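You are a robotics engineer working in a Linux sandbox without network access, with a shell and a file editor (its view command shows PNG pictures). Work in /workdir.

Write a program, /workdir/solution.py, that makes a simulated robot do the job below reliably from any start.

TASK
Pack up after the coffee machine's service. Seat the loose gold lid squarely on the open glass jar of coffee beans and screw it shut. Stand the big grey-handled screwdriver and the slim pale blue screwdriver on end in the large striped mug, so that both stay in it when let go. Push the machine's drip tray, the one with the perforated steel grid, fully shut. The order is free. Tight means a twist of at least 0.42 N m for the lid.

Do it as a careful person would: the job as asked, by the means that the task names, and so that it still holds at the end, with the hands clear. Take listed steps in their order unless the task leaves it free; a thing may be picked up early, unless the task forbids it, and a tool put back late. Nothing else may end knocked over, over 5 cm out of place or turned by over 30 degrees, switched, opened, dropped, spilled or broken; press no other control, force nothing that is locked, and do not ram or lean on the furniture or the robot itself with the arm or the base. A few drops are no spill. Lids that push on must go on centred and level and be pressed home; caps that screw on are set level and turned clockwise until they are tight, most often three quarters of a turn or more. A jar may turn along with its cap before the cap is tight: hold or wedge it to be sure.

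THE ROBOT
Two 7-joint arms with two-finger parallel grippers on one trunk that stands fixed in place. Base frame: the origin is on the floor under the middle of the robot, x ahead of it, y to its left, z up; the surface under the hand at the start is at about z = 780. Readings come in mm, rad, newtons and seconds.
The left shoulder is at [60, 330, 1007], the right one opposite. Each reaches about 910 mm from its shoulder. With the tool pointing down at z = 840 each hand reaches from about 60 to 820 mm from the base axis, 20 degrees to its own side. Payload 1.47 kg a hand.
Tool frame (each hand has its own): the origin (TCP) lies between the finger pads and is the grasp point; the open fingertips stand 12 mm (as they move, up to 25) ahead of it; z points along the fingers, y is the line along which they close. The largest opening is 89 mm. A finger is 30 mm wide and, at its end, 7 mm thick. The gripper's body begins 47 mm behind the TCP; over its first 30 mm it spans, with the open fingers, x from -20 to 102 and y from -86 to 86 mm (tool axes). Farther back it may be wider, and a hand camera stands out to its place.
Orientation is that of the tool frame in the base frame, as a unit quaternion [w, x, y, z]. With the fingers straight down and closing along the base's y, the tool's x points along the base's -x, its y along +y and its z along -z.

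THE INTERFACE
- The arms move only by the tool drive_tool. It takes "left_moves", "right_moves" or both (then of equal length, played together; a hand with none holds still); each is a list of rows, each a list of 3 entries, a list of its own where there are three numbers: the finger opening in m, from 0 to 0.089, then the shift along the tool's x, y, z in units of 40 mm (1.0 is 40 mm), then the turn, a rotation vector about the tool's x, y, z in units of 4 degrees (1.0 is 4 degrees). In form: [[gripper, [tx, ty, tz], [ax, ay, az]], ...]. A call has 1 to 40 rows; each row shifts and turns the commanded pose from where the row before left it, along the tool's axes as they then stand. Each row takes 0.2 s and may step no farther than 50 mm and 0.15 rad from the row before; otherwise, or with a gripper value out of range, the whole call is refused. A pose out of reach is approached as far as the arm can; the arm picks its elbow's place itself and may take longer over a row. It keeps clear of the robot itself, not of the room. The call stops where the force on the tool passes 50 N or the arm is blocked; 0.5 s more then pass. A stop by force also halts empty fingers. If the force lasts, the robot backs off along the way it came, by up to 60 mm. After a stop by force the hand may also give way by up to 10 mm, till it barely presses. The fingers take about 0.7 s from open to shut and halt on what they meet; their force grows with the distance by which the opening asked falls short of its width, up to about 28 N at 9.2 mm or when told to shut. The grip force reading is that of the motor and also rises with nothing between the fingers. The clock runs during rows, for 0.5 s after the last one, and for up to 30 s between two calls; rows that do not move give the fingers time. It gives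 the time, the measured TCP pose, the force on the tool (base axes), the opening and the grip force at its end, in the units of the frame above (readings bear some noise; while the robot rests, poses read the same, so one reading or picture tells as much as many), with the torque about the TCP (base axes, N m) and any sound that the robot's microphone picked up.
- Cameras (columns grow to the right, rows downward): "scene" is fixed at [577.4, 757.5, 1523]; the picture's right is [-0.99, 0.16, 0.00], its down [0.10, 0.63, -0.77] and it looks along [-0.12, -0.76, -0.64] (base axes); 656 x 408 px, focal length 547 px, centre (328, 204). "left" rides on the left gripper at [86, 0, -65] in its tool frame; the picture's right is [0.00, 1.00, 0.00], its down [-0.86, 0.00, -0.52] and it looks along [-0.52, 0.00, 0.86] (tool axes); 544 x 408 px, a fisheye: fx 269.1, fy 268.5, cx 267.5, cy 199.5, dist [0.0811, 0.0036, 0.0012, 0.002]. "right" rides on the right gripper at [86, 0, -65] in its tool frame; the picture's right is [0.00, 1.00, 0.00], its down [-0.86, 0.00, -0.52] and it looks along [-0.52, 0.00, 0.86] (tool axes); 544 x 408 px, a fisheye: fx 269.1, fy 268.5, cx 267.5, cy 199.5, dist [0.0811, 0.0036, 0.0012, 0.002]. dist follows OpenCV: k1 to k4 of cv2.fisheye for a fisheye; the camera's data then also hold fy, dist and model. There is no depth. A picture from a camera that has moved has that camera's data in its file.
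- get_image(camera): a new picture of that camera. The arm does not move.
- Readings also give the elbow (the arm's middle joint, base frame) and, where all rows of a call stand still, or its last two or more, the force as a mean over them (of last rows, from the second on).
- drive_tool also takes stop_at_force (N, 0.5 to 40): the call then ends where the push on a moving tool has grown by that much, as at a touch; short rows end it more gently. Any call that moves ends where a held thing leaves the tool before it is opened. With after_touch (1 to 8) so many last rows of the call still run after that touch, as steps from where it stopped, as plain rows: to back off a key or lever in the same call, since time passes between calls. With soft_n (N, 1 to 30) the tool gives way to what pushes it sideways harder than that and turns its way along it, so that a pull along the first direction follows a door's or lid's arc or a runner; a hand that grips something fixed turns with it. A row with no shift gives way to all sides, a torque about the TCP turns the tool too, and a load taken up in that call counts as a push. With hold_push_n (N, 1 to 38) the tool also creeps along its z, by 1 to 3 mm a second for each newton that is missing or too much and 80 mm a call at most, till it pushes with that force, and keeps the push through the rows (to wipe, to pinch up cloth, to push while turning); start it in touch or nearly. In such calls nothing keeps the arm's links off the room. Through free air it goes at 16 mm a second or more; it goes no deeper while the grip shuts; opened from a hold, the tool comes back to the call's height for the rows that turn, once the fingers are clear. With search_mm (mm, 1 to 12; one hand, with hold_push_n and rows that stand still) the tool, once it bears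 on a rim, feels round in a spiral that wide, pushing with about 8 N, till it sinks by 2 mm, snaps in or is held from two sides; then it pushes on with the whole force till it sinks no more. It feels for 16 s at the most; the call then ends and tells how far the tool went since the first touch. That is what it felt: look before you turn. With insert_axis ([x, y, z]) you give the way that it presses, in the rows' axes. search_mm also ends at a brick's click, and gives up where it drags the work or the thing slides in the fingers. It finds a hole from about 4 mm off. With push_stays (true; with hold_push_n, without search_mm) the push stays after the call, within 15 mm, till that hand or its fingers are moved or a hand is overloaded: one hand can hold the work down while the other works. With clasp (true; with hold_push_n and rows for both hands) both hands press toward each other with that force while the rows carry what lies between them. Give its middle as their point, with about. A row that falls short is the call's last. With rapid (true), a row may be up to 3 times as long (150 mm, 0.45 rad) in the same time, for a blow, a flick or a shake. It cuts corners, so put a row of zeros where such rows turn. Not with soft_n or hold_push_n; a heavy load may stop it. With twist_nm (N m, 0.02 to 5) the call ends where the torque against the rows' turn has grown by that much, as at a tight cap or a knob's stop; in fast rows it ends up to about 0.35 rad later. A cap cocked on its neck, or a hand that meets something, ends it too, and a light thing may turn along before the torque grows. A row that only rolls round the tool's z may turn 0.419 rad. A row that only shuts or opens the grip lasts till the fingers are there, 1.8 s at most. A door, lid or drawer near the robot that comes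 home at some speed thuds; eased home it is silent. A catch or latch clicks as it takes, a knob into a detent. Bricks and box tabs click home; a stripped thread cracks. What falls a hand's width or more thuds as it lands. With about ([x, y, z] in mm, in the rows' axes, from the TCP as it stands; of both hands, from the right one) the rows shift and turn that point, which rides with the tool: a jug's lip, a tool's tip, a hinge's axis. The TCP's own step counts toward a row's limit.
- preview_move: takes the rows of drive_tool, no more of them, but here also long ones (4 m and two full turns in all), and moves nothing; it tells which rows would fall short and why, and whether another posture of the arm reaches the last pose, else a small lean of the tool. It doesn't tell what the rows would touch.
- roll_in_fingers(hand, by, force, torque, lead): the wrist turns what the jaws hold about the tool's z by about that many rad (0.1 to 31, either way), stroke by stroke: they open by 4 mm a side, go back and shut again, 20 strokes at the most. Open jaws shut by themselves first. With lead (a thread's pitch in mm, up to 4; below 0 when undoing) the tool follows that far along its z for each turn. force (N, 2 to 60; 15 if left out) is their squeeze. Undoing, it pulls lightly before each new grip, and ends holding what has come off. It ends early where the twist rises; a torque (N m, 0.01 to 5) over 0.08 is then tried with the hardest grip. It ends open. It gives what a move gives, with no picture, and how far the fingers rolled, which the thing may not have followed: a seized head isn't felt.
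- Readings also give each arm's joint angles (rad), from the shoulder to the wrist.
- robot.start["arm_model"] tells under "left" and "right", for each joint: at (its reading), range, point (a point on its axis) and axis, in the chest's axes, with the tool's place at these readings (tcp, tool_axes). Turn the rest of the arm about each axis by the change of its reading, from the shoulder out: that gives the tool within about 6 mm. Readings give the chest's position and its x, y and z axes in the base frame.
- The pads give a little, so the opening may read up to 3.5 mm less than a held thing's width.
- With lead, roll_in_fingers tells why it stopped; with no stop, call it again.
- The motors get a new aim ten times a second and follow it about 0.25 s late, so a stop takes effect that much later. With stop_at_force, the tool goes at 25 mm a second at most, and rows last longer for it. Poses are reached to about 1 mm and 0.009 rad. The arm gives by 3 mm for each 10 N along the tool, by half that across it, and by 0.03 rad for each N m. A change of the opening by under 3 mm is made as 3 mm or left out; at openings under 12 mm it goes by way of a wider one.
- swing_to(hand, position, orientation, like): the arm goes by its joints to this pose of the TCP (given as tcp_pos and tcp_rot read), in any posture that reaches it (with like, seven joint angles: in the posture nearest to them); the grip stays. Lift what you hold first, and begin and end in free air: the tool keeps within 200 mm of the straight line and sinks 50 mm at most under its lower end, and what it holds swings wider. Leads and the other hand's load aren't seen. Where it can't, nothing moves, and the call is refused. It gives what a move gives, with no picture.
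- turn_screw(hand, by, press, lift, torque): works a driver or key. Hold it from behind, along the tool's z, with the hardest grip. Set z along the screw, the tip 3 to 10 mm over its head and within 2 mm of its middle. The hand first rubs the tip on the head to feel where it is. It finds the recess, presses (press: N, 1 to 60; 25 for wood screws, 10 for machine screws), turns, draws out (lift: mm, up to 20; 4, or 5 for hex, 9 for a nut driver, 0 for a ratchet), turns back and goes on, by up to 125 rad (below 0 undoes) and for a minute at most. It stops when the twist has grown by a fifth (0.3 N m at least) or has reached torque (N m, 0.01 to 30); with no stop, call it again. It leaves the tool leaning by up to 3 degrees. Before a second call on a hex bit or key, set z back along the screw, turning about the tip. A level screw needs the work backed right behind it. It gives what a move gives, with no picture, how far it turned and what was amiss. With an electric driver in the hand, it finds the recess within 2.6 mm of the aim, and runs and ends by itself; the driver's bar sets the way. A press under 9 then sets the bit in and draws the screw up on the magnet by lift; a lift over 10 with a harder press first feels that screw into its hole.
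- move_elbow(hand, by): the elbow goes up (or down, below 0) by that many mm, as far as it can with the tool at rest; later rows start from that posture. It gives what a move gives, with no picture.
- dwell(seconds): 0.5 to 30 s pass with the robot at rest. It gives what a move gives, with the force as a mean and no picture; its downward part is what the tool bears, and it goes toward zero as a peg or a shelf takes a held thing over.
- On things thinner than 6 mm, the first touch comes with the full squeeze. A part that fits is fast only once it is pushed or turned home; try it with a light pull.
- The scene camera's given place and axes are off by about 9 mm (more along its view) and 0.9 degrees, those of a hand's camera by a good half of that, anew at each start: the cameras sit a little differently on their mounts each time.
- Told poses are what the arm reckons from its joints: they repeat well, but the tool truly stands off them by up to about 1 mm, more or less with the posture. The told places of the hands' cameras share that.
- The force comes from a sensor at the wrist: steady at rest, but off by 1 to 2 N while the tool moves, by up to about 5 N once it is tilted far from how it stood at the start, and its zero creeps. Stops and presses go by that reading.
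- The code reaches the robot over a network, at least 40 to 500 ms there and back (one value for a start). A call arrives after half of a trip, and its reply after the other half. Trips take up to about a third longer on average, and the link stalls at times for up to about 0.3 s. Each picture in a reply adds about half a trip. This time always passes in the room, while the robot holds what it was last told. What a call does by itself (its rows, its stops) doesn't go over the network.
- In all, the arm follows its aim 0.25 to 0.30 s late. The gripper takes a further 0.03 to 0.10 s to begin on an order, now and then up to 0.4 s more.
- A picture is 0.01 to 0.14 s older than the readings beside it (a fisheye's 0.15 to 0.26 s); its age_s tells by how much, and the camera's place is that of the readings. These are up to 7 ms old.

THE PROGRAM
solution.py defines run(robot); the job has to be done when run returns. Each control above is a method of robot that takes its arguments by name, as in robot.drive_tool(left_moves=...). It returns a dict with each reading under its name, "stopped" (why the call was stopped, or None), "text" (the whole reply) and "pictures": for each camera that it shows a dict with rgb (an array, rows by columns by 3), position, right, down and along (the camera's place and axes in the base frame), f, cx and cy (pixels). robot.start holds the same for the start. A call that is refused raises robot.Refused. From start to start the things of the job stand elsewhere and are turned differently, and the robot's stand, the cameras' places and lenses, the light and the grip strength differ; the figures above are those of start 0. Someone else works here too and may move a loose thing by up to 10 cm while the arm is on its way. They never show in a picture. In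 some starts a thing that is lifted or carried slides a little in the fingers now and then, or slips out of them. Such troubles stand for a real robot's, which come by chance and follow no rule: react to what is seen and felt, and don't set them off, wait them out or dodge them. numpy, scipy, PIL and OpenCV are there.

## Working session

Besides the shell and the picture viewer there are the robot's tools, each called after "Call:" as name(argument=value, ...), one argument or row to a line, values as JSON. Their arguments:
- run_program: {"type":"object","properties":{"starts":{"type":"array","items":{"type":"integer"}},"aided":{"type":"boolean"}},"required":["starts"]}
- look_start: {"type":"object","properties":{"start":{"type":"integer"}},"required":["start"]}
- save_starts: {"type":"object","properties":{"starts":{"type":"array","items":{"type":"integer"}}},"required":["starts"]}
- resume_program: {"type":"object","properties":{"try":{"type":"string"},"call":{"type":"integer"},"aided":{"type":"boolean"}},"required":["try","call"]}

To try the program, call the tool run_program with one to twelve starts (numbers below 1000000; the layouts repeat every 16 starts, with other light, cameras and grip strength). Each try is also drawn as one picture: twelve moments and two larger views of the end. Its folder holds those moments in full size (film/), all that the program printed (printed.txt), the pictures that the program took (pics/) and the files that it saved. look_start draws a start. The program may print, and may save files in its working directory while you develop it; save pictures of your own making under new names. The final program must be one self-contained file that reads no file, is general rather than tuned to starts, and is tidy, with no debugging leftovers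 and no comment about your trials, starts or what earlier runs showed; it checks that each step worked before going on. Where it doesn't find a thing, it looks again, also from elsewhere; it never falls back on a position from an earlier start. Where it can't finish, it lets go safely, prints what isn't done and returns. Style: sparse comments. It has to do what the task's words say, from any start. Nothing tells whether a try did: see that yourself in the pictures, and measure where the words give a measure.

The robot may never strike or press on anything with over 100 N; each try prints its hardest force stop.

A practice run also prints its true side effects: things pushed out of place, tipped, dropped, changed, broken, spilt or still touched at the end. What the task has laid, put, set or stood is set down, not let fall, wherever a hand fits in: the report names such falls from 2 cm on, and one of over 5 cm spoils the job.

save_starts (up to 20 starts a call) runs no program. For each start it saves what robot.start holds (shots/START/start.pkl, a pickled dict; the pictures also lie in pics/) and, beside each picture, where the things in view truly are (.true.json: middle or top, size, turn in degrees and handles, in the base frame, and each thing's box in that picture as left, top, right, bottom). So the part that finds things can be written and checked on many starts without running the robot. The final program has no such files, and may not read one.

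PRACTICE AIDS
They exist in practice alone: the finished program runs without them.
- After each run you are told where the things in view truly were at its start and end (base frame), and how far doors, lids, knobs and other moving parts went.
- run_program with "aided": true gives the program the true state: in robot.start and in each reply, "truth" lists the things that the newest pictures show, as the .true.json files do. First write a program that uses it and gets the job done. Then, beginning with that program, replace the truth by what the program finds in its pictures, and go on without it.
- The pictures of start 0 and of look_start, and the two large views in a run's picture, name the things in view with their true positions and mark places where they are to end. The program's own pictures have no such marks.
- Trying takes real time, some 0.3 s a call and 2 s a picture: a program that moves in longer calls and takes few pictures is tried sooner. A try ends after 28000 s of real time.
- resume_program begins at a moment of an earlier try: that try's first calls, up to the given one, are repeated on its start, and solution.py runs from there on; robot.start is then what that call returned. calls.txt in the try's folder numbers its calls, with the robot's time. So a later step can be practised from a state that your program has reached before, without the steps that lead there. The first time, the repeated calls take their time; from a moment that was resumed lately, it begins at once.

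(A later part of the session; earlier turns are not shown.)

```bash
cd /workdir && cat src/30_view.py src/40_things.py
```

```text
# ---------------------------------------------------------------- pictures

LIGHT, YELLOW, WARM = range(3)
TONES = np.array([[1 / 3, 1 / 3, 1 / 3], [-0.58, 1.0, -0.42], [1.0, 0.0, -1.0]], np.float32)


class View:
    """A hand camera's picture as three tones; wood and grey things both have no yellow.

    A mount is the camera's true pose against its told one: mm, then turns in 1/500 rad.
    """

    def __init__(self, picture, hand, gap, mount):
        self.tones = np.log(blur(picture["rgb"], 0.5) + 12) @ TONES.T
        self.focus = np.float32([picture["f"], picture["fy"]])
        self.middle = np.float32([picture["cx"], picture["cy"]])
        self.dist = np.r_[picture["dist"][::-1], 1.0].astype(np.float32)
        axes = np.column_stack([picture[k] for k in ("right", "down", "along")])
        self.told = np.array(picture["position"], float), Rotation.from_matrix(axes).as_matrix()
        self.hand, self.gap = hand, gap
        self.remount(mount)

    def pose(self, mount):
        return self.told[0] + self.told[1] @ mount[:3], self.told[1] @ turn(mount[3:] / 500)

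    def remount(self, mount):
        self.eye, self.axes = self.pose(mount)
        self.free = np.pad(np.ones(np.array(self.tones.shape[:2]) - 6, np.uint8), 3)
        for box in hand_boxes(self.gap)[:9]:
            self.hide(box_points(box, 15.0) @ self.hand[1].T + self.hand[0])

    def hide(self, points):
        cv2.fillConvexPoly(self.free, cv2.convexHull(self.pixels(points).astype(np.int32)), 0)

    def pixels(self, points):
        c = ((points - self.eye) @ self.axes).astype(np.float32)
        off = np.hypot(c[..., 0], c[..., 1]) + 1e-6
        angle = np.minimum(np.arctan2(off, c[..., 2]), 1.5)
        scale = angle * np.polyval(self.dist, angle ** 2) / off
        return self.middle + self.focus * c[..., :2] * scale[..., None]

    def sample(self, points):
        """The tones at a 2-D array of points, and whether the picture shows each."""
        uv = self.pixels(points)
        return (cv2.remap(self.tones, uv, None, cv2.INTER_LINEAR, borderMode=cv2.BORDER_REPLICATE),
                cv2.remap(self.free, uv, None, cv2.INTER_NEAREST) > 0)


def level_grid(centre, half, step):
    """A level square of points; rows run along y and columns along x."""
    span = np.arange(-round(half / step), round(half / step) + 1) * step
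    x, y = np.meshgrid(span, span)
    return np.stack([x, y, 0 * x], -1) + centre


def blur(image, sigma):
    return cv2.GaussianBlur(np.asarray(image, np.float32), (0, 0), sigma)


def grain(view, grid):
    """The bench's texture seen from straight above, evened out in brightness and contrast."""
    tones, shown = view.sample(grid)
    detail = blur(tones[..., LIGHT], 0.7) - blur(tones[..., LIGHT], 4.0)
    sight = view.eye - grid
    steep = sight[..., 2] > 0.55 * np.linalg.norm(sight, axis=-1)
    return detail / np.sqrt(blur(detail ** 2, 6.0) + 2e-4), shown & steep


def peak(score):
    """Where a score map peaks (column, row), to a fraction, and its curvature there."""
    _, _, _, (c, r) = cv2.minMaxLoc(score)
    if not (0 < r < score.shape[0] - 1 and 0 < c < score.shape[1] - 1):
        return None
    s = score[r - 1:r + 2, c - 1:c + 2].astype(float)
    mixed = (s[0, 2] + s[2, 0] - s[0, 0] - s[2, 2]) / 4
    bend = np.array([[2 * s[1, 1] - s[1, 0] - s[1, 2], mixed], [mixed, 2 * s[1, 1] - s[0, 1] - s[2, 1]]])
    if np.linalg.eigvalsh(bend)[0] < 0.004:
        return None
    return np.array([c, r]) + np.linalg.solve(bend, [(s[1, 2] - s[1, 0]) / 2, (s[2, 1] - s[0, 1]) / 2]), bend


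def matches(first, second, grid, reach):
    """Bench spots in two grain pictures that show the same, with a weight matrix for each."""
    (a, a_shown), (b, b_shown), half = first, second, 18
    step = grid[0, 1, 0] - grid[0, 0, 0]
    usable = cv2.erode((a_shown & b_shown).astype(np.uint8), np.ones((2 * half + 1,) * 2, np.uint8))
    found, wide = [], half + reach
    for r in range(wide, len(grid) - wide, 22):
        for c in range(wide, len(grid) - wide, 22):
            if usable[r, c]:
                score = cv2.matchTemplate(b[r - wide:r + wide + 1, c - wide:c + wide + 1],
                                          a[r - half:r + half + 1, c - half:c + half + 1], cv2.TM_CCOEFF_NORMED)
                top = peak(score) if score.max() > 0.6 else None
                if top:
                    shift = np.r_[(top[0] - reach) * step, 0]
                    found.append((grid[r, c], grid[r, c] + shift, np.linalg.cholesky(top[1] / 0.1).T))
    return found


def calibrate(views, centre):
    """The camera's mount that makes the views agree on the wood grain round a spot on the bench."""
    mount, grid = np.zeros(6), level_grid(centre, 330, 1.25)
    for view in views:
        view.remount(mount)
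    for reach in (24, 4):
        grains = [grain(view, grid) for view in views]
        links = []
        for i, j in combinations(range(len(views)), 2):
            found = matches(grains[i], grains[j], grid, reach)
            if found:
                a, b, weight = map(np.array, zip(*found))
                links.append((i, j, (a - views[i].eye) @ views[i].axes, (b - views[j].eye) @ views[j].axes, weight))

        def misses(x):
            poses = [view.pose(x) for view in views]

            def spots(k, rays):
                rays = rays @ poses[k][1].T
                return poses[k][0][:2] + rays[:, :2] * ((centre[2] - poses[k][0][2]) / rays[:, 2:])
            return np.concatenate([x / 8] + [
                np.einsum("nij,nj->ni", weight, spots(i, a) - spots(j, b)).ravel() for i, j, a, b, weight in links])

        for scale in (5.0, 0.7):
            fit = least_squares(misses, mount, loss="cauchy", f_scale=scale)
            mount = fit.x
        for view in views:
            view.remount(mount)
    dbg("calibration", mount, np.median(np.abs(fit.fun[6:])), len(fit.fun) // 2)
    return mount, int(np.sum(np.abs(fit.fun[6:]) < 1.0)) // 2


# ---------------------------------------------------------------- what the things look like

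TRAY, LID, JAR, MUG = "drip tray", "lid", "bean jar", "striped mug"
LID_RADIUS, LID_HEIGHT, LID_SEATED, LID_PITCH = 35.3, 15.0, 124.5, 4.0
JAR_RADIUS, RING_RADIUS, RING_HEIGHT = 42.0, 33.4, 104.0
MUG_RADIUS, MUG_HEIGHT, MUG_FLOOR = 40.0, 91.0, 5.0
GRID_HEIGHT = 34.0

# profile: (distance from the butt, radius); neck: where the handle ends; grip: where it is taken
Driver = namedtuple("Driver", "name length neck width grip profile")
BLUE = Driver("blue screwdriver", 130.0, 71.0, 15.0, 15.0, np.array(
    [(0, 0), (0.5, 4), (5, 7.5), (44, 7.5), (58, 6.1), (66, 7), (71, 6), (71.5, 1.8), (125, 1.8), (130, 0)]))
GREY = Driver("grey screwdriver", 219.0, 106.0, 22.0, 60.0, np.array(
    [(0, 0), (1, 6), (8, 11), (57, 11.2), (90, 7.6), (98, 8.2), (105, 6.5), (106.5, 3.3), (211, 3.5), (219, 0)]))


def ramp(value, low, high):
    return np.clip((value - low) / (high - low), 0.0, 1.0)


def circle(radius, count, height=0.0, span=360.0):
    angles = np.radians((np.arange(count) + 0.5) * span / count - span / 2)
    return np.column_stack([radius * np.cos(angles), radius * np.sin(angles), np.full(count, height)])


def units(vectors):
    return vectors / np.linalg.norm(vectors, axis=-1, keepdims=True)


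def placed(points, origins, xs, zs=UP):
    """Points given in a thing's own axes, for many poses of the thing."""
    ys = units(np.cross(zs, xs))
    return origins[:, None] + points @ np.stack([xs, ys, np.cross(xs, ys)], 1)


def yellowish(tones):
    return ramp(tones[..., YELLOW], 0.03, 0.11)


def golden(tones):
    return np.maximum(yellowish(tones), 0.7 * ramp(tones[..., LIGHT], 5.46, 5.54))


def neutral(tones):
    return ramp(tones[..., WARM], 0.3, 0.05)


def bluish(tones):
    return ramp(tones[..., WARM], 0.02, -0.08)


def light(tones):
    return tones[..., LIGHT]


def excess(view, tone, here, there):
    """By how much a tone is stronger at some points than at others, and where both are shown."""
    (a, a_shown), (b, b_shown) = view.sample(here), view.sample(there)
    return np.clip(tone(a) - tone(b), -1.0, 1.0), a_shown & b_shown


def edges(view, inside, outside):
    """How sharply the picture changes across an outline."""
    (a, a_shown), (b, b_shown) = view.sample(inside), view.sample(outside)
    change = np.linalg.norm((a - b) * np.float32([1.0, 3.0, 1.2]), axis=-1)
    return np.sqrt(np.minimum(change, 1.0)), a_shown & b_shown


def both_sides(values):
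    return np.minimum(*np.split(values, 2, axis=-1))


def joined(*signs):
    return tuple(np.hstack(part) for part in zip(*signs))


# Each of the following takes many poses of a thing and gives evidence for each of them.

def lid_signs(view, tops):
    return excess(view, golden, tops[:, None] + np.vstack([circle(30, 16), circle(15, 8)]),
                  tops[:, None] + np.vstack([circle(42, 16), circle(47, 8)]))


def lid_outline(view, tops, normals=UP):
    """The top's rounded rim, and the skirt's lower edge on the side that faces the camera."""
    xs = units(np.cross(normals, np.cross(view.eye - tops, normals)))
    rims = (np.vstack([circle(LID_RADIUS + d, 72), circle(LID_RADIUS + d, 24, -LID_HEIGHT, 120)]) for d in (-0.6, 0.6))
    return edges(view, *(placed(rim, tops, xs, normals) for rim in rims))


def jar_signs(view, rings):
    ring = rings[:, None] + circle(RING_RADIUS, 20)
    return joined(*(excess(view, golden, ring, rings[:, None] + circle(RING_RADIUS + d, 20)) for d in (-7, 7)))


def jar_outline(view, rings):
    """The gold ring under the jar's thread is a wire 4 mm thick: it has two edges."""
    wire = rings[:, None] + circle(RING_RADIUS, 72)
    across = units(np.cross(np.cross(UP, circle(1, 72)), wire - view.eye))
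    return joined(*(edges(view, wire + side * 1.4 * across, wire + side * 2.6 * across) for side in (-1, 1)))


def mug_stripes(view, rims, yellow=(46, 56, 83), pale=(35, 66, 74), count=8):
    """Yellow and pale bands at their heights, on the side that faces the camera."""
    xs = units((view.eye - rims) * [1, 1, 0] + 1e-6)
    bands = (np.vstack([circle(MUG_RADIUS, count, z - MUG_HEIGHT, 110) for z in heights]) for heights in (yellow, pale))
    contrast, shown = excess(view, yellowish, *(placed(band, rims, xs) for band in bands))
    facing = np.linalg.norm((view.eye - rims)[:, :2], axis=1) > MUG_RADIUS + 0.25 * (view.eye - rims)[:, 2]
    return contrast, shown & facing[:, None]


def mug_signs(view, rims):
    mouth, shown = view.sample(rims[:, None] + circle(33, 10))
    pale = neutral(mouth) * ramp(light(mouth), 3.8, 4.4) - 0.3
    return joined(mug_stripes(view, rims, (51, 51), (70, 30), 6), (pale, shown), mug_lip(view, rims))


def mug_lip(view, rims):
    lip, outside = rims[:, None] + circle(37, 12), rims[:, None] + circle(46, 12)
    return excess(view, lambda tones: neutral(tones) * ramp(light(tones), 4.3, 5.1), lip, outside)


def mug_outline(view, rims):
    return edges(view, *(rims[:, None] + circle(MUG_RADIUS + d, 72) for d in (-1.0, 1.0)))


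def along_driver(view, butts, axes, spots):
    """Spots (along, across) on a screwdriver, across being square to the line of sight."""
    across = units(np.cross(axes, butts - view.eye))
    return butts[:, None] + spots[:, :1] * axes[:, None] + spots[:, 1:] * across[:, None]


def contour(driver, spacing, fewest):
    """Spots all round a screwdriver's outline, and the outward direction at each."""
    spots, normals = [], []
    for a, b in zip(driver.profile, driver.profile[1:]):
        count = max(fewest, round(np.linalg.norm(b - a) / spacing))
        spots += [a + (b - a) * (k + 0.5) / count for k in range(count)]
        normals += [unit([a[1] - b[1], b[0] - a[0]])] * count
    return tuple(np.vstack([part, np.multiply(part, [1, -1])]) for part in (spots, normals))


def driver_signs(driver, view, butts, axes):
    spots, normals = contour(driver, 18.0, 0)
    spots, normals = np.vstack([spots, [(0, 0)] * 2]), np.vstack([normals, [(-1, 0), (-2, 0)]])
    handle = spots[:, 0] < driver.neck
    inside = np.column_stack([np.maximum(spots[:, 0], 6), 0.35 * spots[:, 1] * handle])

    def tone(tones):
        return np.where(handle & (driver is BLUE), bluish(tones), neutral(tones))
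    return excess(view, tone, *(along_driver(view, butts, axes, s) for s in (inside, spots + 6 * normals)))


def driver_outline(driver, view, butts, axes):
    spots, normals = contour(driver, 5.0, 3)
    return edges(view, *(along_driver(view, butts, axes, spots + d * normals) for d in (-0.7, 0.7)))


def handle_signs(driver, view, butts, axes):
    """A handle against any background: the right colour, and an edge on both of its sides."""
    spots, normals = contour(driver, 5.0, 2)
    spots, normals = spots[spots[:, 0] < driver.neck], normals[spots[:, 0] < driver.neck]
    inside, outside = (along_driver(view, butts, axes, spots + d * normals) for d in (-2.0, 2.0))
    tones = view.sample(along_driver(view, butts, axes, (spots - 2 * normals) * [1, 0.4]))[0]
    colour = bluish(tones) * ramp(light(tones), 4.4, 4.8) if driver is BLUE else (
        neutral(tones) * ramp(tones[..., YELLOW], -0.01, 0.02) * ramp(light(tones), 3.0, 3.4))
    sharp, shown = edges(view, inside, outside)
    sideways = np.linalg.norm(np.cross(axes, units(butts - view.eye)), axis=1, keepdims=True)
    return both_sides(sharp * colour) * ramp(sideways, 0.0, 0.3), both_sides(shown)


def tray_signs(view, fronts, axes):
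    """The steel grid: two big dark holes behind the middle of its bowed front."""
    holes = np.repeat([(29.0, -15.5, 0), (29.0, 15.5, 0)], 8, axis=0)
    rings = np.tile(circle(1, 8), (2, 1))
    y, x = np.linspace(-95, 95, 8), np.array([35.0, 55.0, 75.0, 95.0])
    bow = np.column_stack([4 + 16 * (y / 108) ** 2, y, 0 * y])
    sides = np.column_stack([np.r_[x, x], np.repeat([-1.0, 1.0], 4), np.zeros(8)])
    steel = np.vstack([holes + 13 * rings, bow + [4, 0, 0], sides * [1, 104, 1]])
    dark = np.vstack([holes + 5 * rings, bow - [5, 0, 0], sides * [1, 112, 1]])
    return excess(view, light, placed(steel, fronts, axes), placed(dark, fronts, axes))
```

```bash
cd /workdir && cat src/50_find.py src/60_room.py src/90_debug.py
```

```text
# ---------------------------------------------------------------- finding them

def lattice(*axes):
    return np.stack(np.meshgrid(*axes), -1).reshape(-1, len(axes))


def scorer(views, signs):
    """Mean evidence over the views for each pose, less where little of the thing is shown."""
    def score(poses):
        found = [signs(view, poses) for view in views]
        values, shown = joined(*found)
        floor = 0.6 * found[0][1].shape[1] * np.sqrt(len(views))
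        return (values * shown).sum(1) / np.maximum(shown.sum(1), floor)
    return lambda poses: np.concatenate([score(poses[k:k + 8000]) for k in range(0, len(poses), 8000)])


def climb(score, start, steps):
    """The best pose on ever finer lattices round the start, and its score."""
    moves = lattice(*(np.arange(-2, 3) * step if step else [0.0] for step in steps))
    for scale in (1.0, 0.6, 0.3, 0.12):
        poses = start + scale * moves
        scores = score(poses)
        start = poses[np.argmax(scores)]
    return start, float(scores.max())


def search(score, centre, reach, step, headings=None, count=4):
    """The best distinct poses (x, y, z, and a heading if any) round the centre, with their scores."""
    span = np.arange(-(reach // step), reach // step + 1) * step
    axes, steps = [centre[0] + span, centre[1] + span, [centre[2]]], [step / 2, step / 2, 0]
    if headings is not None:
        axes.append(headings)
        steps.append((headings[1] - headings[0]) / 2)
    poses = lattice(*axes)
    scores, found = score(poses), []
    for _ in range(count):
        best = poses[np.argmax(scores)]
        found.append(climb(score, best, steps))
        scores[np.abs(poses - best).max(axis=1) < 2.5 * step] = -1.0
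    return sorted(found, key=lambda fit: -fit[1])


def level(signs):
    """Evidence for a long thing that lies level, from poses (x, y, z, heading)."""
    def lying(view, poses):
        angles = np.radians(poses[:, 3])
        return signs(view, poses[:, :3], np.column_stack([np.cos(angles), np.sin(angles), 0 * angles]))
    return lying


def find_round(signs, outline, height, step, least, views, near, reach):
    centre, score = search(scorer(views, signs), at_height(near, BENCH + height), reach, step)[0]
    fine, edge = climb(scorer(views, outline), centre, [1.5, 1.5, 0])
    dbg("round", signs.__name__, centre, score, fine, edge)
    return fine if score > least else None


def find_tray(views, near, reach):
    centre = at_height(near, BENCH + GRID_HEIGHT)
    pose, score = search(scorer(views, level(tray_signs)), centre, reach, 5, np.arange(-24, 25, 6))[0]
    dbg("tray", pose, score)
    return pose if score > 0.65 else None


def driver_likeness(driver, view, butt, axis):
    """From 0 to 1: the handle's flanks, its ends and the shaft must all stand out from the wood."""
    spots, normals = contour(driver, 5.0, 2)
    handle, end = spots[:, 0] < driver.neck + 1, np.abs(normals[:, 0]) > 0.6
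    depth = np.where(handle, 1.6, np.abs(spots[:, 1]))[:, None]
    inside, outside, core = (along_driver(view, butt[None], axis[None], s)
                             for s in (spots - depth * normals, spots + 2.5 * normals, spots[handle] * [1, 0.5]))
    tones = np.median(view.sample(core)[0][0], axis=0)
    if tones[LIGHT] < 4.25 or tones[WARM] > (0.0 if driver is BLUE else 0.15):
        return 0.0
    cooler, shown = (part[0] for part in excess(view, lambda tones: -tones[..., WARM] / 0.3, inside, outside))
    cooler = np.maximum(np.where(handle, np.tile(both_sides(cooler), 2), cooler), 0)
    means = [cooler[part & shown].sum() / max((part & shown).sum(), 0.6 * part.sum())
             for part in (handle & ~end, handle & end, ~handle)]
    return float(np.prod(np.power(means, [0.45, 0.3, 0.25])))


def find_driver(driver, views, near, reach):
    """The butt and the heading of a screwdriver that lies on the bench."""
    centre, found = at_height(near, BENCH + driver.width / 2), []
    for view in views:
        rough, fine = (scorer([view], level(partial(signs, driver))) for signs in (driver_signs, driver_outline))
        for pose, _ in search(rough, centre, reach, 8, np.arange(0, 360, 8), 16):
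            pose = climb(lambda poses: fine(poses) + 0.3 * rough(poses), pose, [3, 3, 0, 2])[0]
            found.append((driver_likeness(driver, view, pose[:3], heading(pose[3])), pose))
        likeness, pose = max(found, key=lambda fit: fit[0])
        dbg(driver.name, pose, likeness, sorted([round(f[0], 2) for f in found if apart(f[1], pose) > 15])[-2:])
        if likeness > (0.6 if driver is BLUE else 0.45):
            return pose
    return None


find_seated_lid = partial(find_round, lid_signs, lid_outline, LID_SEATED, 6, 0.55)
FINDERS = {
    TRAY: find_tray,
    LID: partial(find_round, lid_signs, lid_outline, LID_HEIGHT, 6, 0.62),
    JAR: partial(find_round, jar_signs, jar_outline, RING_HEIGHT, 3, 0.42),
    MUG: partial(find_round, mug_signs, mug_outline, MUG_HEIGHT, 6, 0.58),
    BLUE.name: partial(find_driver, BLUE),
    GREY.name: partial(find_driver, GREY),
}


def mug_in_place(view, mug):
    """Whether a close look at the mug's side finds it where it is expected."""
    found, score = search(scorer([view], mug_stripes), mug, 60, 6)[0]
    dbg("stripes", found - mug, score)
    return score > 0.6 and apart(found, mug) < 20


def fit_lid(view, top, normal, steps, count=2):
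    """The lid's top within count steps of a pose: shifts along the tool's axes, then turns about its x and y."""
    R = view.hand[1]

    def place(moves):
        return top + moves[:, :3] @ R.T, units(normal + np.cross(np.radians(moves[:, 3:]) @ R[:, :2].T, normal))
    outline = scorer([view], lambda view, moves: lid_outline(view, *place(moves)))

    def likely(moves):
        return outline(moves) - 0.02 * np.linalg.norm(moves, axis=1)
    moves = lattice(*(np.arange(-count, count + 1) * step if step else [0.0] for step in steps))
    move, score = climb(likely, moves[np.argmax(likely(moves))], steps)
    top, normal = (part[0] for part in place(move[None]))
    dbg("lid fit", move, score, top, normal)
    return top, normal, score


def find_standing(driver, views, mug):
    """The tip and the axis of a screwdriver that leans in the mug, and how well the pictures bear it out."""
    floor = at_height(mug, BENCH + MUG_FLOOR)

    def place(poses):
        tips = floor + np.pad(poses[:, :2], ((0, 0), (0, 1)))
        axes = units(tips - mug - np.pad(poses[:, 2:], ((0, 0), (0, 1))))
        return tips - driver.length * axes, axes

    tips = np.vstack([circle(radius, count) for radius, count in ((0, 1), (10, 8), (20, 16), (30, 24))])
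    tops = np.vstack([circle(radius, 60) for radius in (22, 27, 32)])
    poses = np.array([(*tip[:2], *top[:2]) for tip in tips for top in tops])
    score = scorer(views, lambda view, poses: handle_signs(driver, view, *place(poses)))
    pose, value = max((climb(score, pose, [3, 3, 1.5, 1.5]) for pose in poses[np.argsort(-score(poses))[:8]]),
                      key=lambda fit: fit[1])
    butt, axis = (part[0] for part in place(pose[None]))
    dbg("standing", driver.name, pose, value, butt + axis * driver.length / 2)
    return butt, axis, value


# ---------------------------------------------------------------- keeping clear

# Boxes round the machine's body, spout and tray, from the foot of the shut tray's front.
MACHINE = np.array([[(45, -126, -50), (450, 126, 330)], [(20, -45, 105), (60, 45, 290)], [(0, -110, -50), (60, 110, 36)]])
WALL = -380.0
MARGIN = 20.0


def outside(beyond):
    """The least signed distance to a solid, from how far each point lies beyond its faces."""
    return float((np.linalg.norm(np.maximum(beyond, 0), axis=1) + np.minimum(beyond.max(axis=1), 0)).min())


def rod_points(driver, butt, axis, start, end):
    """Points all round a stretch of a screwdriver."""
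    places = np.linspace(start, end, 6)
    radius = np.interp(places, *driver.profile.T).max() + 1
    side = unit(np.cross(axis, [0.1, 1.0, 0.2]))
    ring = circle(radius, 6) @ [side, np.cross(axis, side), axis]
    return (butt + places[:, None, None] * axis + ring).reshape(-1, 3)


class Room:
    """Where the things were last seen; stood has each screwdriver's butt, from the mug, and its axis."""

    def __init__(self):
        self.seen = {}
        self.stood = {}
        self.machine = None

    def by_machine(self, points):
        front, way = self.machine
        return (points - front) @ np.column_stack([way, np.cross(UP, way), UP])

    def gaps(self, points):
        """How near the points come to each thing that stands in the way."""
        def upright(name, radius, height):
            off = np.hypot(*(points - self.seen[name][:3])[:, :2].T)
            return outside(np.column_stack([off - radius, points[:, 2] - BENCH - height]))
        gaps = {}
        if self.machine:
            local = self.by_machine(points)
            gaps["machine"] = min(outside(np.maximum(low - local, local - high)) for low, high in MACHINE)
        if JAR in self.seen:
            gaps[JAR] = upright(JAR, JAR_RADIUS, LID_SEATED)
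        if MUG in self.seen:
            gaps[MUG] = upright(MUG, MUG_RADIUS, MUG_HEIGHT)
            # the handle may point any way, so its reach counts for less
            gaps["handle"] = 17 + 0.15 * upright(MUG, 75.0, 80.0)
            for name, (butt, axis, driver) in self.stood.items():
                off = points - self.seen[MUG] - butt
                along = np.clip(off @ axis, 0, driver.length)
                gaps[name] = np.linalg.norm(off - along[:, None] * axis, axis=1).min() - driver.width / 2
        return gaps

    def risk(self, arm, trail, gap, load=(), meant=()):
        """How closely the arm and its load shave past things other than those meant; 0 is clear."""
        hand = np.vstack([box_points(box, 16.0) for box in hand_boxes(gap)])
        least = {"wrist": 100 * (arm.chain.high[6] - abs(trail[-1][6]))}
        for q in trail:
            p, R, joints, _ = arm.chain.forward(q)
            found = list(self.gaps(hand @ R.T + p).items())
            found += [(name, d - 50) for name, d in self.gaps(np.linspace(joints[3], joints[5], 8)).items()
                      if name != "handle"]
            for part in load:
                found += [(name, d) for name, d in self.gaps(part @ R.T + p).items() if name not in meant]
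            found.append(("bench", joints[3:, 2].min() - BENCH - 55))
            if self.machine:
                found.append(("wall", self.by_machine(joints[3])[1] - WALL - 125))
            for name, d in found:
                least[name] = min(d, least.get(name, d))
        self.last = least
        return sum(max(0.0, MARGIN - d) ** 2 for name, d in least.items() if load or name not in meant)




# ---- development only
import pickle, time, traceback
class Recorder:
    def __init__(s, robot):
        s.r = robot; s.start = robot.start; s.Refused = robot.Refused; s.shots = []; s.T = {}; s.last = robot.start; s.tag = ''
        s.seen = {}; s.log = open('log.txt', 'w'); s.note(robot.start); s.n = 0
    def note(s, r):
        for t in r.get('truth') or []:
            if t['name'] == 'lid' and max(t['size']) < 60: t['name'] = 'cap'
            s.T[t['name']] = t
    def watch(s, r):
        w, x, y, z = s.last['left_tcp_rot']; R = Rotation.from_quat([x, y, z, w]).as_matrix(); p = np.array(s.last['left_tcp_pos'])
        for t in r.get('truth') or []:
            n = t['name']; c = np.array(t['centre'])
            if n not in ('lid', 'blue screwdriver', 'grey screwdriver', 'bean jar', 'striped mug'): continue
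            if n not in s.seen: print('   @ first', n, c.tolist(), t['yaw'], file=s.log)
            if s.last['left_grip_force'] > 15 and np.linalg.norm(c - p) < 90 and n in ('lid', 'blue screwdriver', 'grey screwdriver'):
                print('   @ held', n, np.round(R.T @ (c - p), 1).tolist(), 'at', c.tolist(), t['yaw'], t['tilt'], file=s.log)
            elif n in s.seen and np.linalg.norm(c - s.seen[n]) > 2.5:
                print('   @ moved', n, s.seen[n].tolist(), '->', c.tolist(), t['yaw'], t['tilt'], file=s.log)
            s.seen[n] = c
    def __getattr__(s, name):
        def call(**kw):
            r = getattr(s.r, name)(**kw); s.note(r); s.n += 1
            st = [f.name for f in traceback.extract_stack()[:-1] if f.filename == traceback.extract_stack()[-1].filename and f.name not in ('run', '_run', 'persist', 'attempt', 'move', 'look', 'try_move', 'drive', '<genexpr>', '<listcomp>')]
            where = '/'.join(st[-3:])
            if name == 'get_image':
                cam = kw['camera']
                s.shots.append(dict(tag=where, n=s.n, cam=cam, pic=r['pictures'][cam], truth=r.get('truth'), state={k: v for k, v in s.last.items() if k not in ('pictures', 'truth', 'text')}))
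                print(s.n, 'pic', len(s.shots) - 1, cam, where, file=s.log)
                s.watch(r)
            elif 'time_s' in r:
                s.last = r
                for h in ('left', 'right'):
                    if h + '_moves' in kw or kw.get('hand') == h:
                        extra = [l[:110] for l in r['text'].split('\n') if not l.startswith(('time_s', 'left_', 'right_', 'chest', 'left joints', 'right joints'))]
                        print(s.n, r['time_s'], where, h[0], r[h + '_tcp_pos'], 'F', r[h + '_ft_force'], 'T', r[h + '_ft_torque'], 'gap', r[h + '_finger_gap'], r[h + '_grip_force'], 'e', round(r[h + '_elbow'][1]), 'j7', r[h + '_joint angles'][6], *extra, file=s.log)
            s.log.flush()
            return r
        return call
def dbg(*a):
    print('   #', *[np.round(x, 2).tolist() if isinstance(x, (np.ndarray, float, np.floating)) else x for x in a], file=REC.log)
_run = run
def run(robot):
    global REC
    REC = Recorder(robot); t = time.process_time()
    try:
        _run(REC)
    finally:
        print('cpu', round(time.process_time() - t, 1))
        for sh in REC.shots: sh['pic'] = dict(sh['pic'], rgb=None)
        pickle.dump(dict(shots=REC.shots), open('shots.pkl', 'wb'))

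FAULT = ''
if FAULT == 'flip':
    _fetch = Job.fetch_lid
    def fetch(s):
        if not hasattr(s, 'once'):
            s.once = 1; s.take_lid(); s.turn_lid_over(); s.lid_fell = True
        _fetch(s)
    Job.fetch_lid = fetch
    Job.stand_driver = lambda s, d: None
```

```bash
cd /workdir && sed -n 1,370p src/70_job.py
```

```text
# ---------------------------------------------------------------- the job

CAMERA, SIGHT = np.array([86.0, 0.0, -65.0]), unit([-0.4, 0.0, 0.92])
PARK = {"left": np.array([400.0, 260.0, BENCH + 290]), "right": np.array([340.0, -130.0, BENCH + 280])}
# x, y, azimuth and tilt of the left hand's looks over the bench
SURVEY = [(400, 260, 180, -5), (420, 220, 270, -5), (520, 240, 360, 25), (640, 200, 360, 30), (450, 330, 80, 5)]
# postures of the right arm: hand down; hand level, wrist clear of the bench; hand facing the left one
HANGING = np.array([0.4, -0.5, 0.1, 2.2, 0.05, 1.4, -2.6])
LEVEL = np.array([1.2, 0.3, -0.45, 2.2, 2.35, 0.95, -2.55])
FACING = np.array([0.96, 0.05, -0.51, 2.38, 1.93, 1.3, -0.9])
MEETING = np.array([390.0, 160.0, BENCH + 240])
TIGHT = 0.62

# parts: clouds of points on the thing; point, axis: the lid's top or the butt; all in the tool frame
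Held = namedtuple("Held", "name width parts point axis origin")


def aimed(target, distance, azimuth, tilt):
    """The pose from which the hand's camera has the target in clear view."""
    R = tool_axes(azimuth, tilt)
    return target - R @ (CAMERA + distance * SIGHT), R


def aligned(first, second, onto_first, onto_second):
    """The turn that takes one direction onto another, and a second one as near as it can."""
    def frame(a, b):
        b = unit(b - a * (a @ b))
        return np.column_stack([a, b, np.cross(a, b)])
    return frame(onto_first, onto_second) @ frame(first, second).T


def thread(degrees):
    """Rows that turn the lid clockwise by so much and follow its thread."""
    step = np.copysign(5.0, degrees)
    return [([0, 0, LID_PITCH * step / 360], [0, 0, np.radians(step)])] * int(degrees / step) + [STILL]


class Job:
    def __init__(self, robot):
        self.robot = robot
        self.left, self.right = Arm(robot, "left"), Arm(robot, "right")
        self.room = Room()
        self.mount = None
        self.held = None
        self.lid_home = None
        self.lid_turned = None
        self.lid_askew = False
        self.lid_fell = False
        self.doubtful = []

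    # ---- moving and looking

    def safest(self, arm, routes, gap=None, meant=(), whole=False, posture=None):
        """The number of the earliest route that is in reach and about as clear as any."""
        load = self.held.parts if self.held and arm is self.left else ()
        gap = arm.read("finger_gap") if gap is None else gap
        best, least = None, 700.0
        for k, route in enumerate(routes):
            if 6 * k >= least:
                break
            legs = arm.rehearse(route, posture)
            if legs:
                trail = sum(legs[1:], legs[0] if whole else legs[0][-1:])
                risk = self.room.risk(arm, trail, gap, load, meant) + 6 * k
                if risk < least:
                    best, least, why = k, risk, self.room.last
        if best is None:
            raise Trouble(f"the {arm.name} hand has no clear way to {np.round(routes[0][-1][0])}")
        if least > 0: dbg("safest", best, least, {k: round(v) for k, v in why.items() if v < 20})
        return best

    def travel(self, arm, *goals):
        """Go through free air to the best of these poses."""
        p, R = goals[self.safest(arm, [[goal] for goal in goals])]
        routes = [[(p, R)]]
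        for top in (max(arm.p[2], p[2]), BENCH + 290):
            routes.append([(at_height(arm.p, top), arm.R), (at_height(p, top), R), (p, R)])
        for turned in (R, arm.R, tool_axes(0 if arm is self.left else 150)):
            routes.append([(arm.p + 40 * UP, arm.R), (PARK[arm.name], turned), (p, R)])
        for pose in routes[self.safest(arm, routes, whole=True)]:
            arm.move(*pose)
            self.check_hold()

    def check_hold(self):
        if self.held and abs(self.left.read("finger_gap") - self.held.width) > 6:
            raise Trouble(f"the {self.held.name} slipped out of the fingers")

    def look(self, arm, hiding=True):
        picture = self.robot.get_image(camera=arm.name)["pictures"][arm.name]
        calibrated = arm is self.left and self.mount is not None
        view = View(picture, arm.pose(), arm.read("finger_gap"), self.mount if calibrated else np.zeros(6))
        if hiding and self.held and arm is self.left:
            for part in self.held.parts:
                view.hide(part @ view.hand[1].T + view.hand[0])
        return view

    def survey(self, *names):
        """Look over the bench from several sides, and again from other places for what is missing."""
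        for name in names:
            self.room.seen.pop(name, None)
        for shift in ([0, 0, 250], [40, 60, 320], [-40, -50, 290]):
            views = []
            for x, y, azimuth, tilt in SURVEY:
                p = np.add([x, y, BENCH], shift)
                self.travel(self.left, *[(p + rise * UP, tool_axes(azimuth + aside, tilt))
                                         for rise in (0, 60) for aside in (0, 25, -25)])
                views.append(self.look(self.left))
            if self.mount is None:
                mount, agreeing = calibrate(views, np.array([500.0, 250.0, BENCH]))
                if agreeing < 150:
                    continue
                self.mount = mount
            for name in names:
                if name not in self.room.seen:
                    pose = FINDERS[name](views[3:] + views[:3], (540, 210), 340)
                    if pose is not None:
                        self.room.seen[name] = pose
            if all(name in self.room.seen for name in names):
                return

    def sight(self, name, viewpoints):
        """Look at a thing from close by until it is where it was last seen; its pose."""
        for _ in range(4):
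            if name not in self.room.seen:
                self.survey(name)
                if name not in self.room.seen:
                    raise Trouble(f"the {name} is nowhere to be seen")
            expected = self.room.seen[name]
            self.travel(self.left, *viewpoints(expected))
            pose = FINDERS[name]([self.look(self.left)], expected, 130)
            if pose is None:
                del self.room.seen[name]
                continue
            self.room.seen[name] = pose
            if apart(pose, expected) < 15:
                return pose
        raise Trouble(f"the {name} could not be made out")

    def confirm(self, name):
        """A last look before the hand commits itself; the thing's pose."""
        expected = self.room.seen[name]
        pose = FINDERS[name]([self.look(self.left)], expected, 16)
        if pose is None or apart(pose, expected) > 14:
            raise Trouble(f"the {name} is no longer where it was")
        return pose

    def rise(self):
        left = self.left
        if left.p[2] < BENCH + 200 or self.held:
            left.move(at_height(left.p, max(left.p[2], BENCH + 200)), stride=20)

    def put_back(self):
        left, (p, R) = self.left, self.held.origin
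        self.travel(left, (p + 170 * UP, R))
        left.move(p + 45 * UP, stride=25)
        left.feel(p - 10 * UP, 4)
        left.grip(min(OPEN, self.held.width + 22))
        self.held = None
        self.rise()

    def back_off(self):
        """After a mishap: bring the left hand up into free air, keeping only what it holds properly."""
        left = self.left
        left.drive([STILL] * 2)
        gap = left.read("finger_gap")
        if self.held and gap < 2:
            if self.held.name == LID:
                self.lid_fell = self.lid_askew = True
            self.held = None
        if not self.held and left.gap == 0:
            left.grip(min(OPEN, gap + 22))
        self.rise()
        if self.held and abs(gap - self.held.width) > 6:
            self.held = self.held._replace(width=gap)
            self.put_back()

    def holding(self, name):
        if self.held and self.held.name != name:
            self.put_back()
        return self.held is not None

    # ---- the drip tray

    def spot_tray(self):
        for p in ([340, -190, BENCH + 280], [310, -100, BENCH + 310], [330, -260, BENCH + 310]):
            self.right.move(p, tool_axes(180))
            tray = find_tray([self.look(self.right)], (430, -180), 200)
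            if tray is not None:
                return tray
        raise Trouble("the drip tray is nowhere to be seen")

    def shut_tray(self):
        right = self.right
        right.move(at_height(right.p, max(right.p[2], BENCH + 180)))
        tray = self.spot_tray()
        way, azimuth, front = heading(tray[3]), tray[3] + 180, at_height(tray, BENCH + 40)
        self.room.machine = at_height(front + 115 * way, BENCH), way
        right.move(at_height(front - 50 * way, BENCH + 180), tool_axes(azimuth))
        right.grip(0)
        right.move(front - 45 * way, tool_axes(azimuth, -10))
        stops = []
        for force in (14, 26):
            if not (right.feel(right.p + 70 * way, force, tool_axes(azimuth, -25), stride=5)
                    or right.feel(right.p + 120 * way, force, stride=5)):
                raise Trouble("the fingers missed the drip tray")
            stops.append(right.pose()[0])
            latched = "click" in right.reply["text"]
            right.move(right.p - 25 * way)
            if latched:
                break
        right.move(right.p - 20 * way)
        right.gap = OPEN
        right.move(at_height(stops[-1] - 110 * way, BENCH + 230), tool_axes(azimuth))
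        shut = at_height(stops[-1] + 25 * way, BENCH)
        tray = find_tray([self.look(right)], shut - 50 * way, 90)
        if tray is None or apart(tray, shut) > 25 or not (latched or apart(*stops) < 2):
            raise Trouble("the drip tray is not home")
        self.room.machine = shut, way
        self.travel(right, (PARK["right"], tool_axes(180)))

    # ---- the jar

    def take_lid(self):
        left, jar = self.left, self.room.seen.get(JAR)

        def above(lid):
            first = 180 if jar is None else self.stroke_range(jar)[0]
            routes = [[(at_height(lid, BENCH + z), tool_axes(first + aside)) for z in (200, 20)]
                      for aside in (0, -30, 30, -60, 60, -90, 90, -135, 135, 180)]
            return routes[self.safest(left, routes, OPEN)][:1]
        left.gap = OPEN
        lid = self.sight(LID, above)
        if self.lid_home is None:
            self.lid_home = lid
        left.move(lid + 55 * UP, tool_axes(bearing(left.R[:, 0])))
        upturned = self.lid_fell and self.is_upturned(self.confirm(LID))
        self.lift_lid(self.confirm(LID))
        if upturned:
            self.held = self.held._replace(name="upturned lid")

    def is_upturned(self, lid):
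        """Touch the lid's middle with shut fingers: in an upturned one they sink below the rim."""
        left, start = self.left, self.left.p
        left.grip(0)
        left.move(lid + (tip_reach(0) + 12) * UP)
        hollow = not left.feel(lid + (tip_reach(0) - 7) * UP, 4, stride=2)
        left.move(start, stride=15)
        left.grip(OPEN)
        return hollow

    def turn_lid_over(self):
        """Pass the lid to the right hand, which takes it from the closed side and lays it down."""
        left, right = self.left, self.right
        routes = [[(at_height(spot, BENCH + z), tool_axes(azimuth)) for z in (200, 20)]
                  for spot in (self.lid_home, self.held.origin[0]) for azimuth in (-90, -130, -50, -170, -10)]
        self.travel(left, (MEETING, tool_axes(-100, 90)))
        p, R = left.pose()
        grip = self.lid_in_hand() + (LID_HEIGHT + 5.5) * R[:, 2]
        opposite = -R[:, [1, 0, 2]]
        right.swing(grip + 80 * R[:, 2], opposite, FACING)
        try:
            above, down = routes[self.safest(right, routes, OPEN, whole=True)]
            right.settle(grip + 25 * R[:, 2], opposite)
            if right.feel(grip, 4) or abs(right.grip(0) - 2 * LID_RADIUS) > 4:
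                right.grip(OPEN)
                right.move(grip + 80 * R[:, 2], stride=15)
                raise Trouble("the right hand did not get the lid")
            left.grip(OPEN)
            self.held = None
            left.move(p - 70 * R[:, 2], stride=20)
            self.travel(left, (PARK["left"] + [0, 180, 0], tool_axes(-100)))
            right.move(*above)
            right.move(down[0] + 25 * UP, down[1], stride=25)
            right.feel(down[0] - 10 * UP, 4)
            right.grip(OPEN)
            right.move(*above, stride=25)
            self.room.seen[LID] = at_height(down[0], BENCH + LID_HEIGHT)
        finally:
            right.gap = OPEN
            right.swing(PARK["right"], tool_axes(180), HANGING)

    def fetch_lid(self):
        """Get the lid into the left hand, the right way up."""
        for _ in range(2):
            if not self.holding(LID):
                self.take_lid()
            if self.held.name == LID:
                return
            self.turn_lid_over()
        raise Trouble("the lid stays upside down")

    def lift_lid(self, lid):
        left = self.left
        left.settle(lid + 21 * UP, tool_axes(bearing(left.R[:, 0])))
        if left.feel(lid + 5.5 * UP, 5):
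            raise Trouble("a finger met something beside the lid")
        width = left.grip(0)
        if abs(width - 2 * LID_RADIUS) > 4:
            raise Trouble("the fingers did not get the lid")
        p, R = left.pose()
        top = fit_lid(self.look(left), at_height(p, lid[2]), UP, [1.5, 1, 0, 0, 0], 4)[0]
        shape = np.vstack([circle(LID_RADIUS + 2, 24, z) for z in (2.0, -LID_HEIGHT - 4)])
        self.held = Held(LID, width, [(top + shape - p) @ R], (top - p) @ R, UP @ R, (p, R))
        self.lid_turned = None
        left.move(p + 25 * UP, stride=10)
        left.move(at_height(p, BENCH + 175), stride=25)
        self.check_hold()

    def holding_route(self, jar):
        """The right hand's way to a level grip round the jar."""
        routes = []
        for aside in (20, 10, 30, 0, 40, -10, -20):
            azimuth = bearing(jar - self.right.chain.points[0]) + aside
            R = tool_axes(azimuth, 80)
            grip = at_height(jar, BENCH + 58) - 6 * R[:, 2]
            before = grip - 110 * R[:, 2]
            routes.append([(grip - 165 * R[:, 2] + 110 * UP, R), (before, R), (grip, R)])
        return routes[self.safest(self.right, routes, OPEN, (JAR,), True, LEVEL)]

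    def stroke_range(self, jar):
        """The azimuths between which the left hand can twist without meeting the right hand's camera."""
        middle = bearing(self.holding_route(jar)[-1][1][:, 2])
        ranges = [(middle + start, middle + max(start - 70, -45)) for start in range(45, -30, -10)]
        for start, end in ranges:
            legs = self.left.rehearse([(at_height(jar, BENCH + 135), tool_axes(a)) for a in (start, end)])
            rolls = [leg[-1][6] for leg in legs or ()]
            if rolls and -2.7 < rolls[1] < rolls[0] < 2.55:
                return start, end
        raise Trouble("the left hand cannot twist above the jar")

    def lid_in_hand(self):
        """Measure the lid between the fingers again, as it may have slid; the middle of its top."""
        view = self.look(self.left, hiding=False)
        p, R = view.hand
        top, normal, _ = fit_lid(view, p + R @ self.held.point, R @ self.held.axis, [1.5, 0, 1.5, 0, 2], 6)
        self.held = self.held._replace(point=(top - p) @ R, axis=normal @ R)
        return top

    def seat_lid(self):
        left = self.left

        def beside(jar):
            R = tool_axes(self.stroke_range(jar)[0])
            return [(at_height(jar - 50 * R[:, 0], BENCH + 175), R)]

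        def seated():
            self.check_hold()
            top = self.lid_in_hand()
            dbg("seat", top - at_height(jar, BENCH + LID_SEATED), left.pose()[0] - p)
            return top[2] < BENCH + LID_SEATED + 4
        jar = self.sight(JAR, beside)
        self.lid_in_hand()
        axis = self.held.axis
        R = aligned(axis, np.array([1.0, 0, 0]), UP, left.R[:, 0]) if abs(axis[0]) > 0.06 else left.R
        p = at_height(jar, BENCH + LID_SEATED) - R @ self.held.point
        left.move(p + 30 * UP, R)
        left.settle(p + 18 * UP, R)
        if not left.feel(p - 12 * UP, 4, stride=2):
            raise Trouble("the jar is not under the lid")
        if not seated():
            left.feel(p - 6 * UP, 6, stride=1.5)
            if not seated():
                left.drive([STILL] * 3, hold_push_n=4, search_mm=4)
                left.p, left.R = left.pose()
                if not seated():
                    raise Trouble("the lid did not go down over the jar's neck")
        p, R = left.pose()
        self.room.seen[JAR] = at_height(p + R @ self.held.point, jar[2])
        left.grip(OPEN)
        self.held, self.lid_turned, self.lid_askew, self.lid_fell = None, 0.0, False, False
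```

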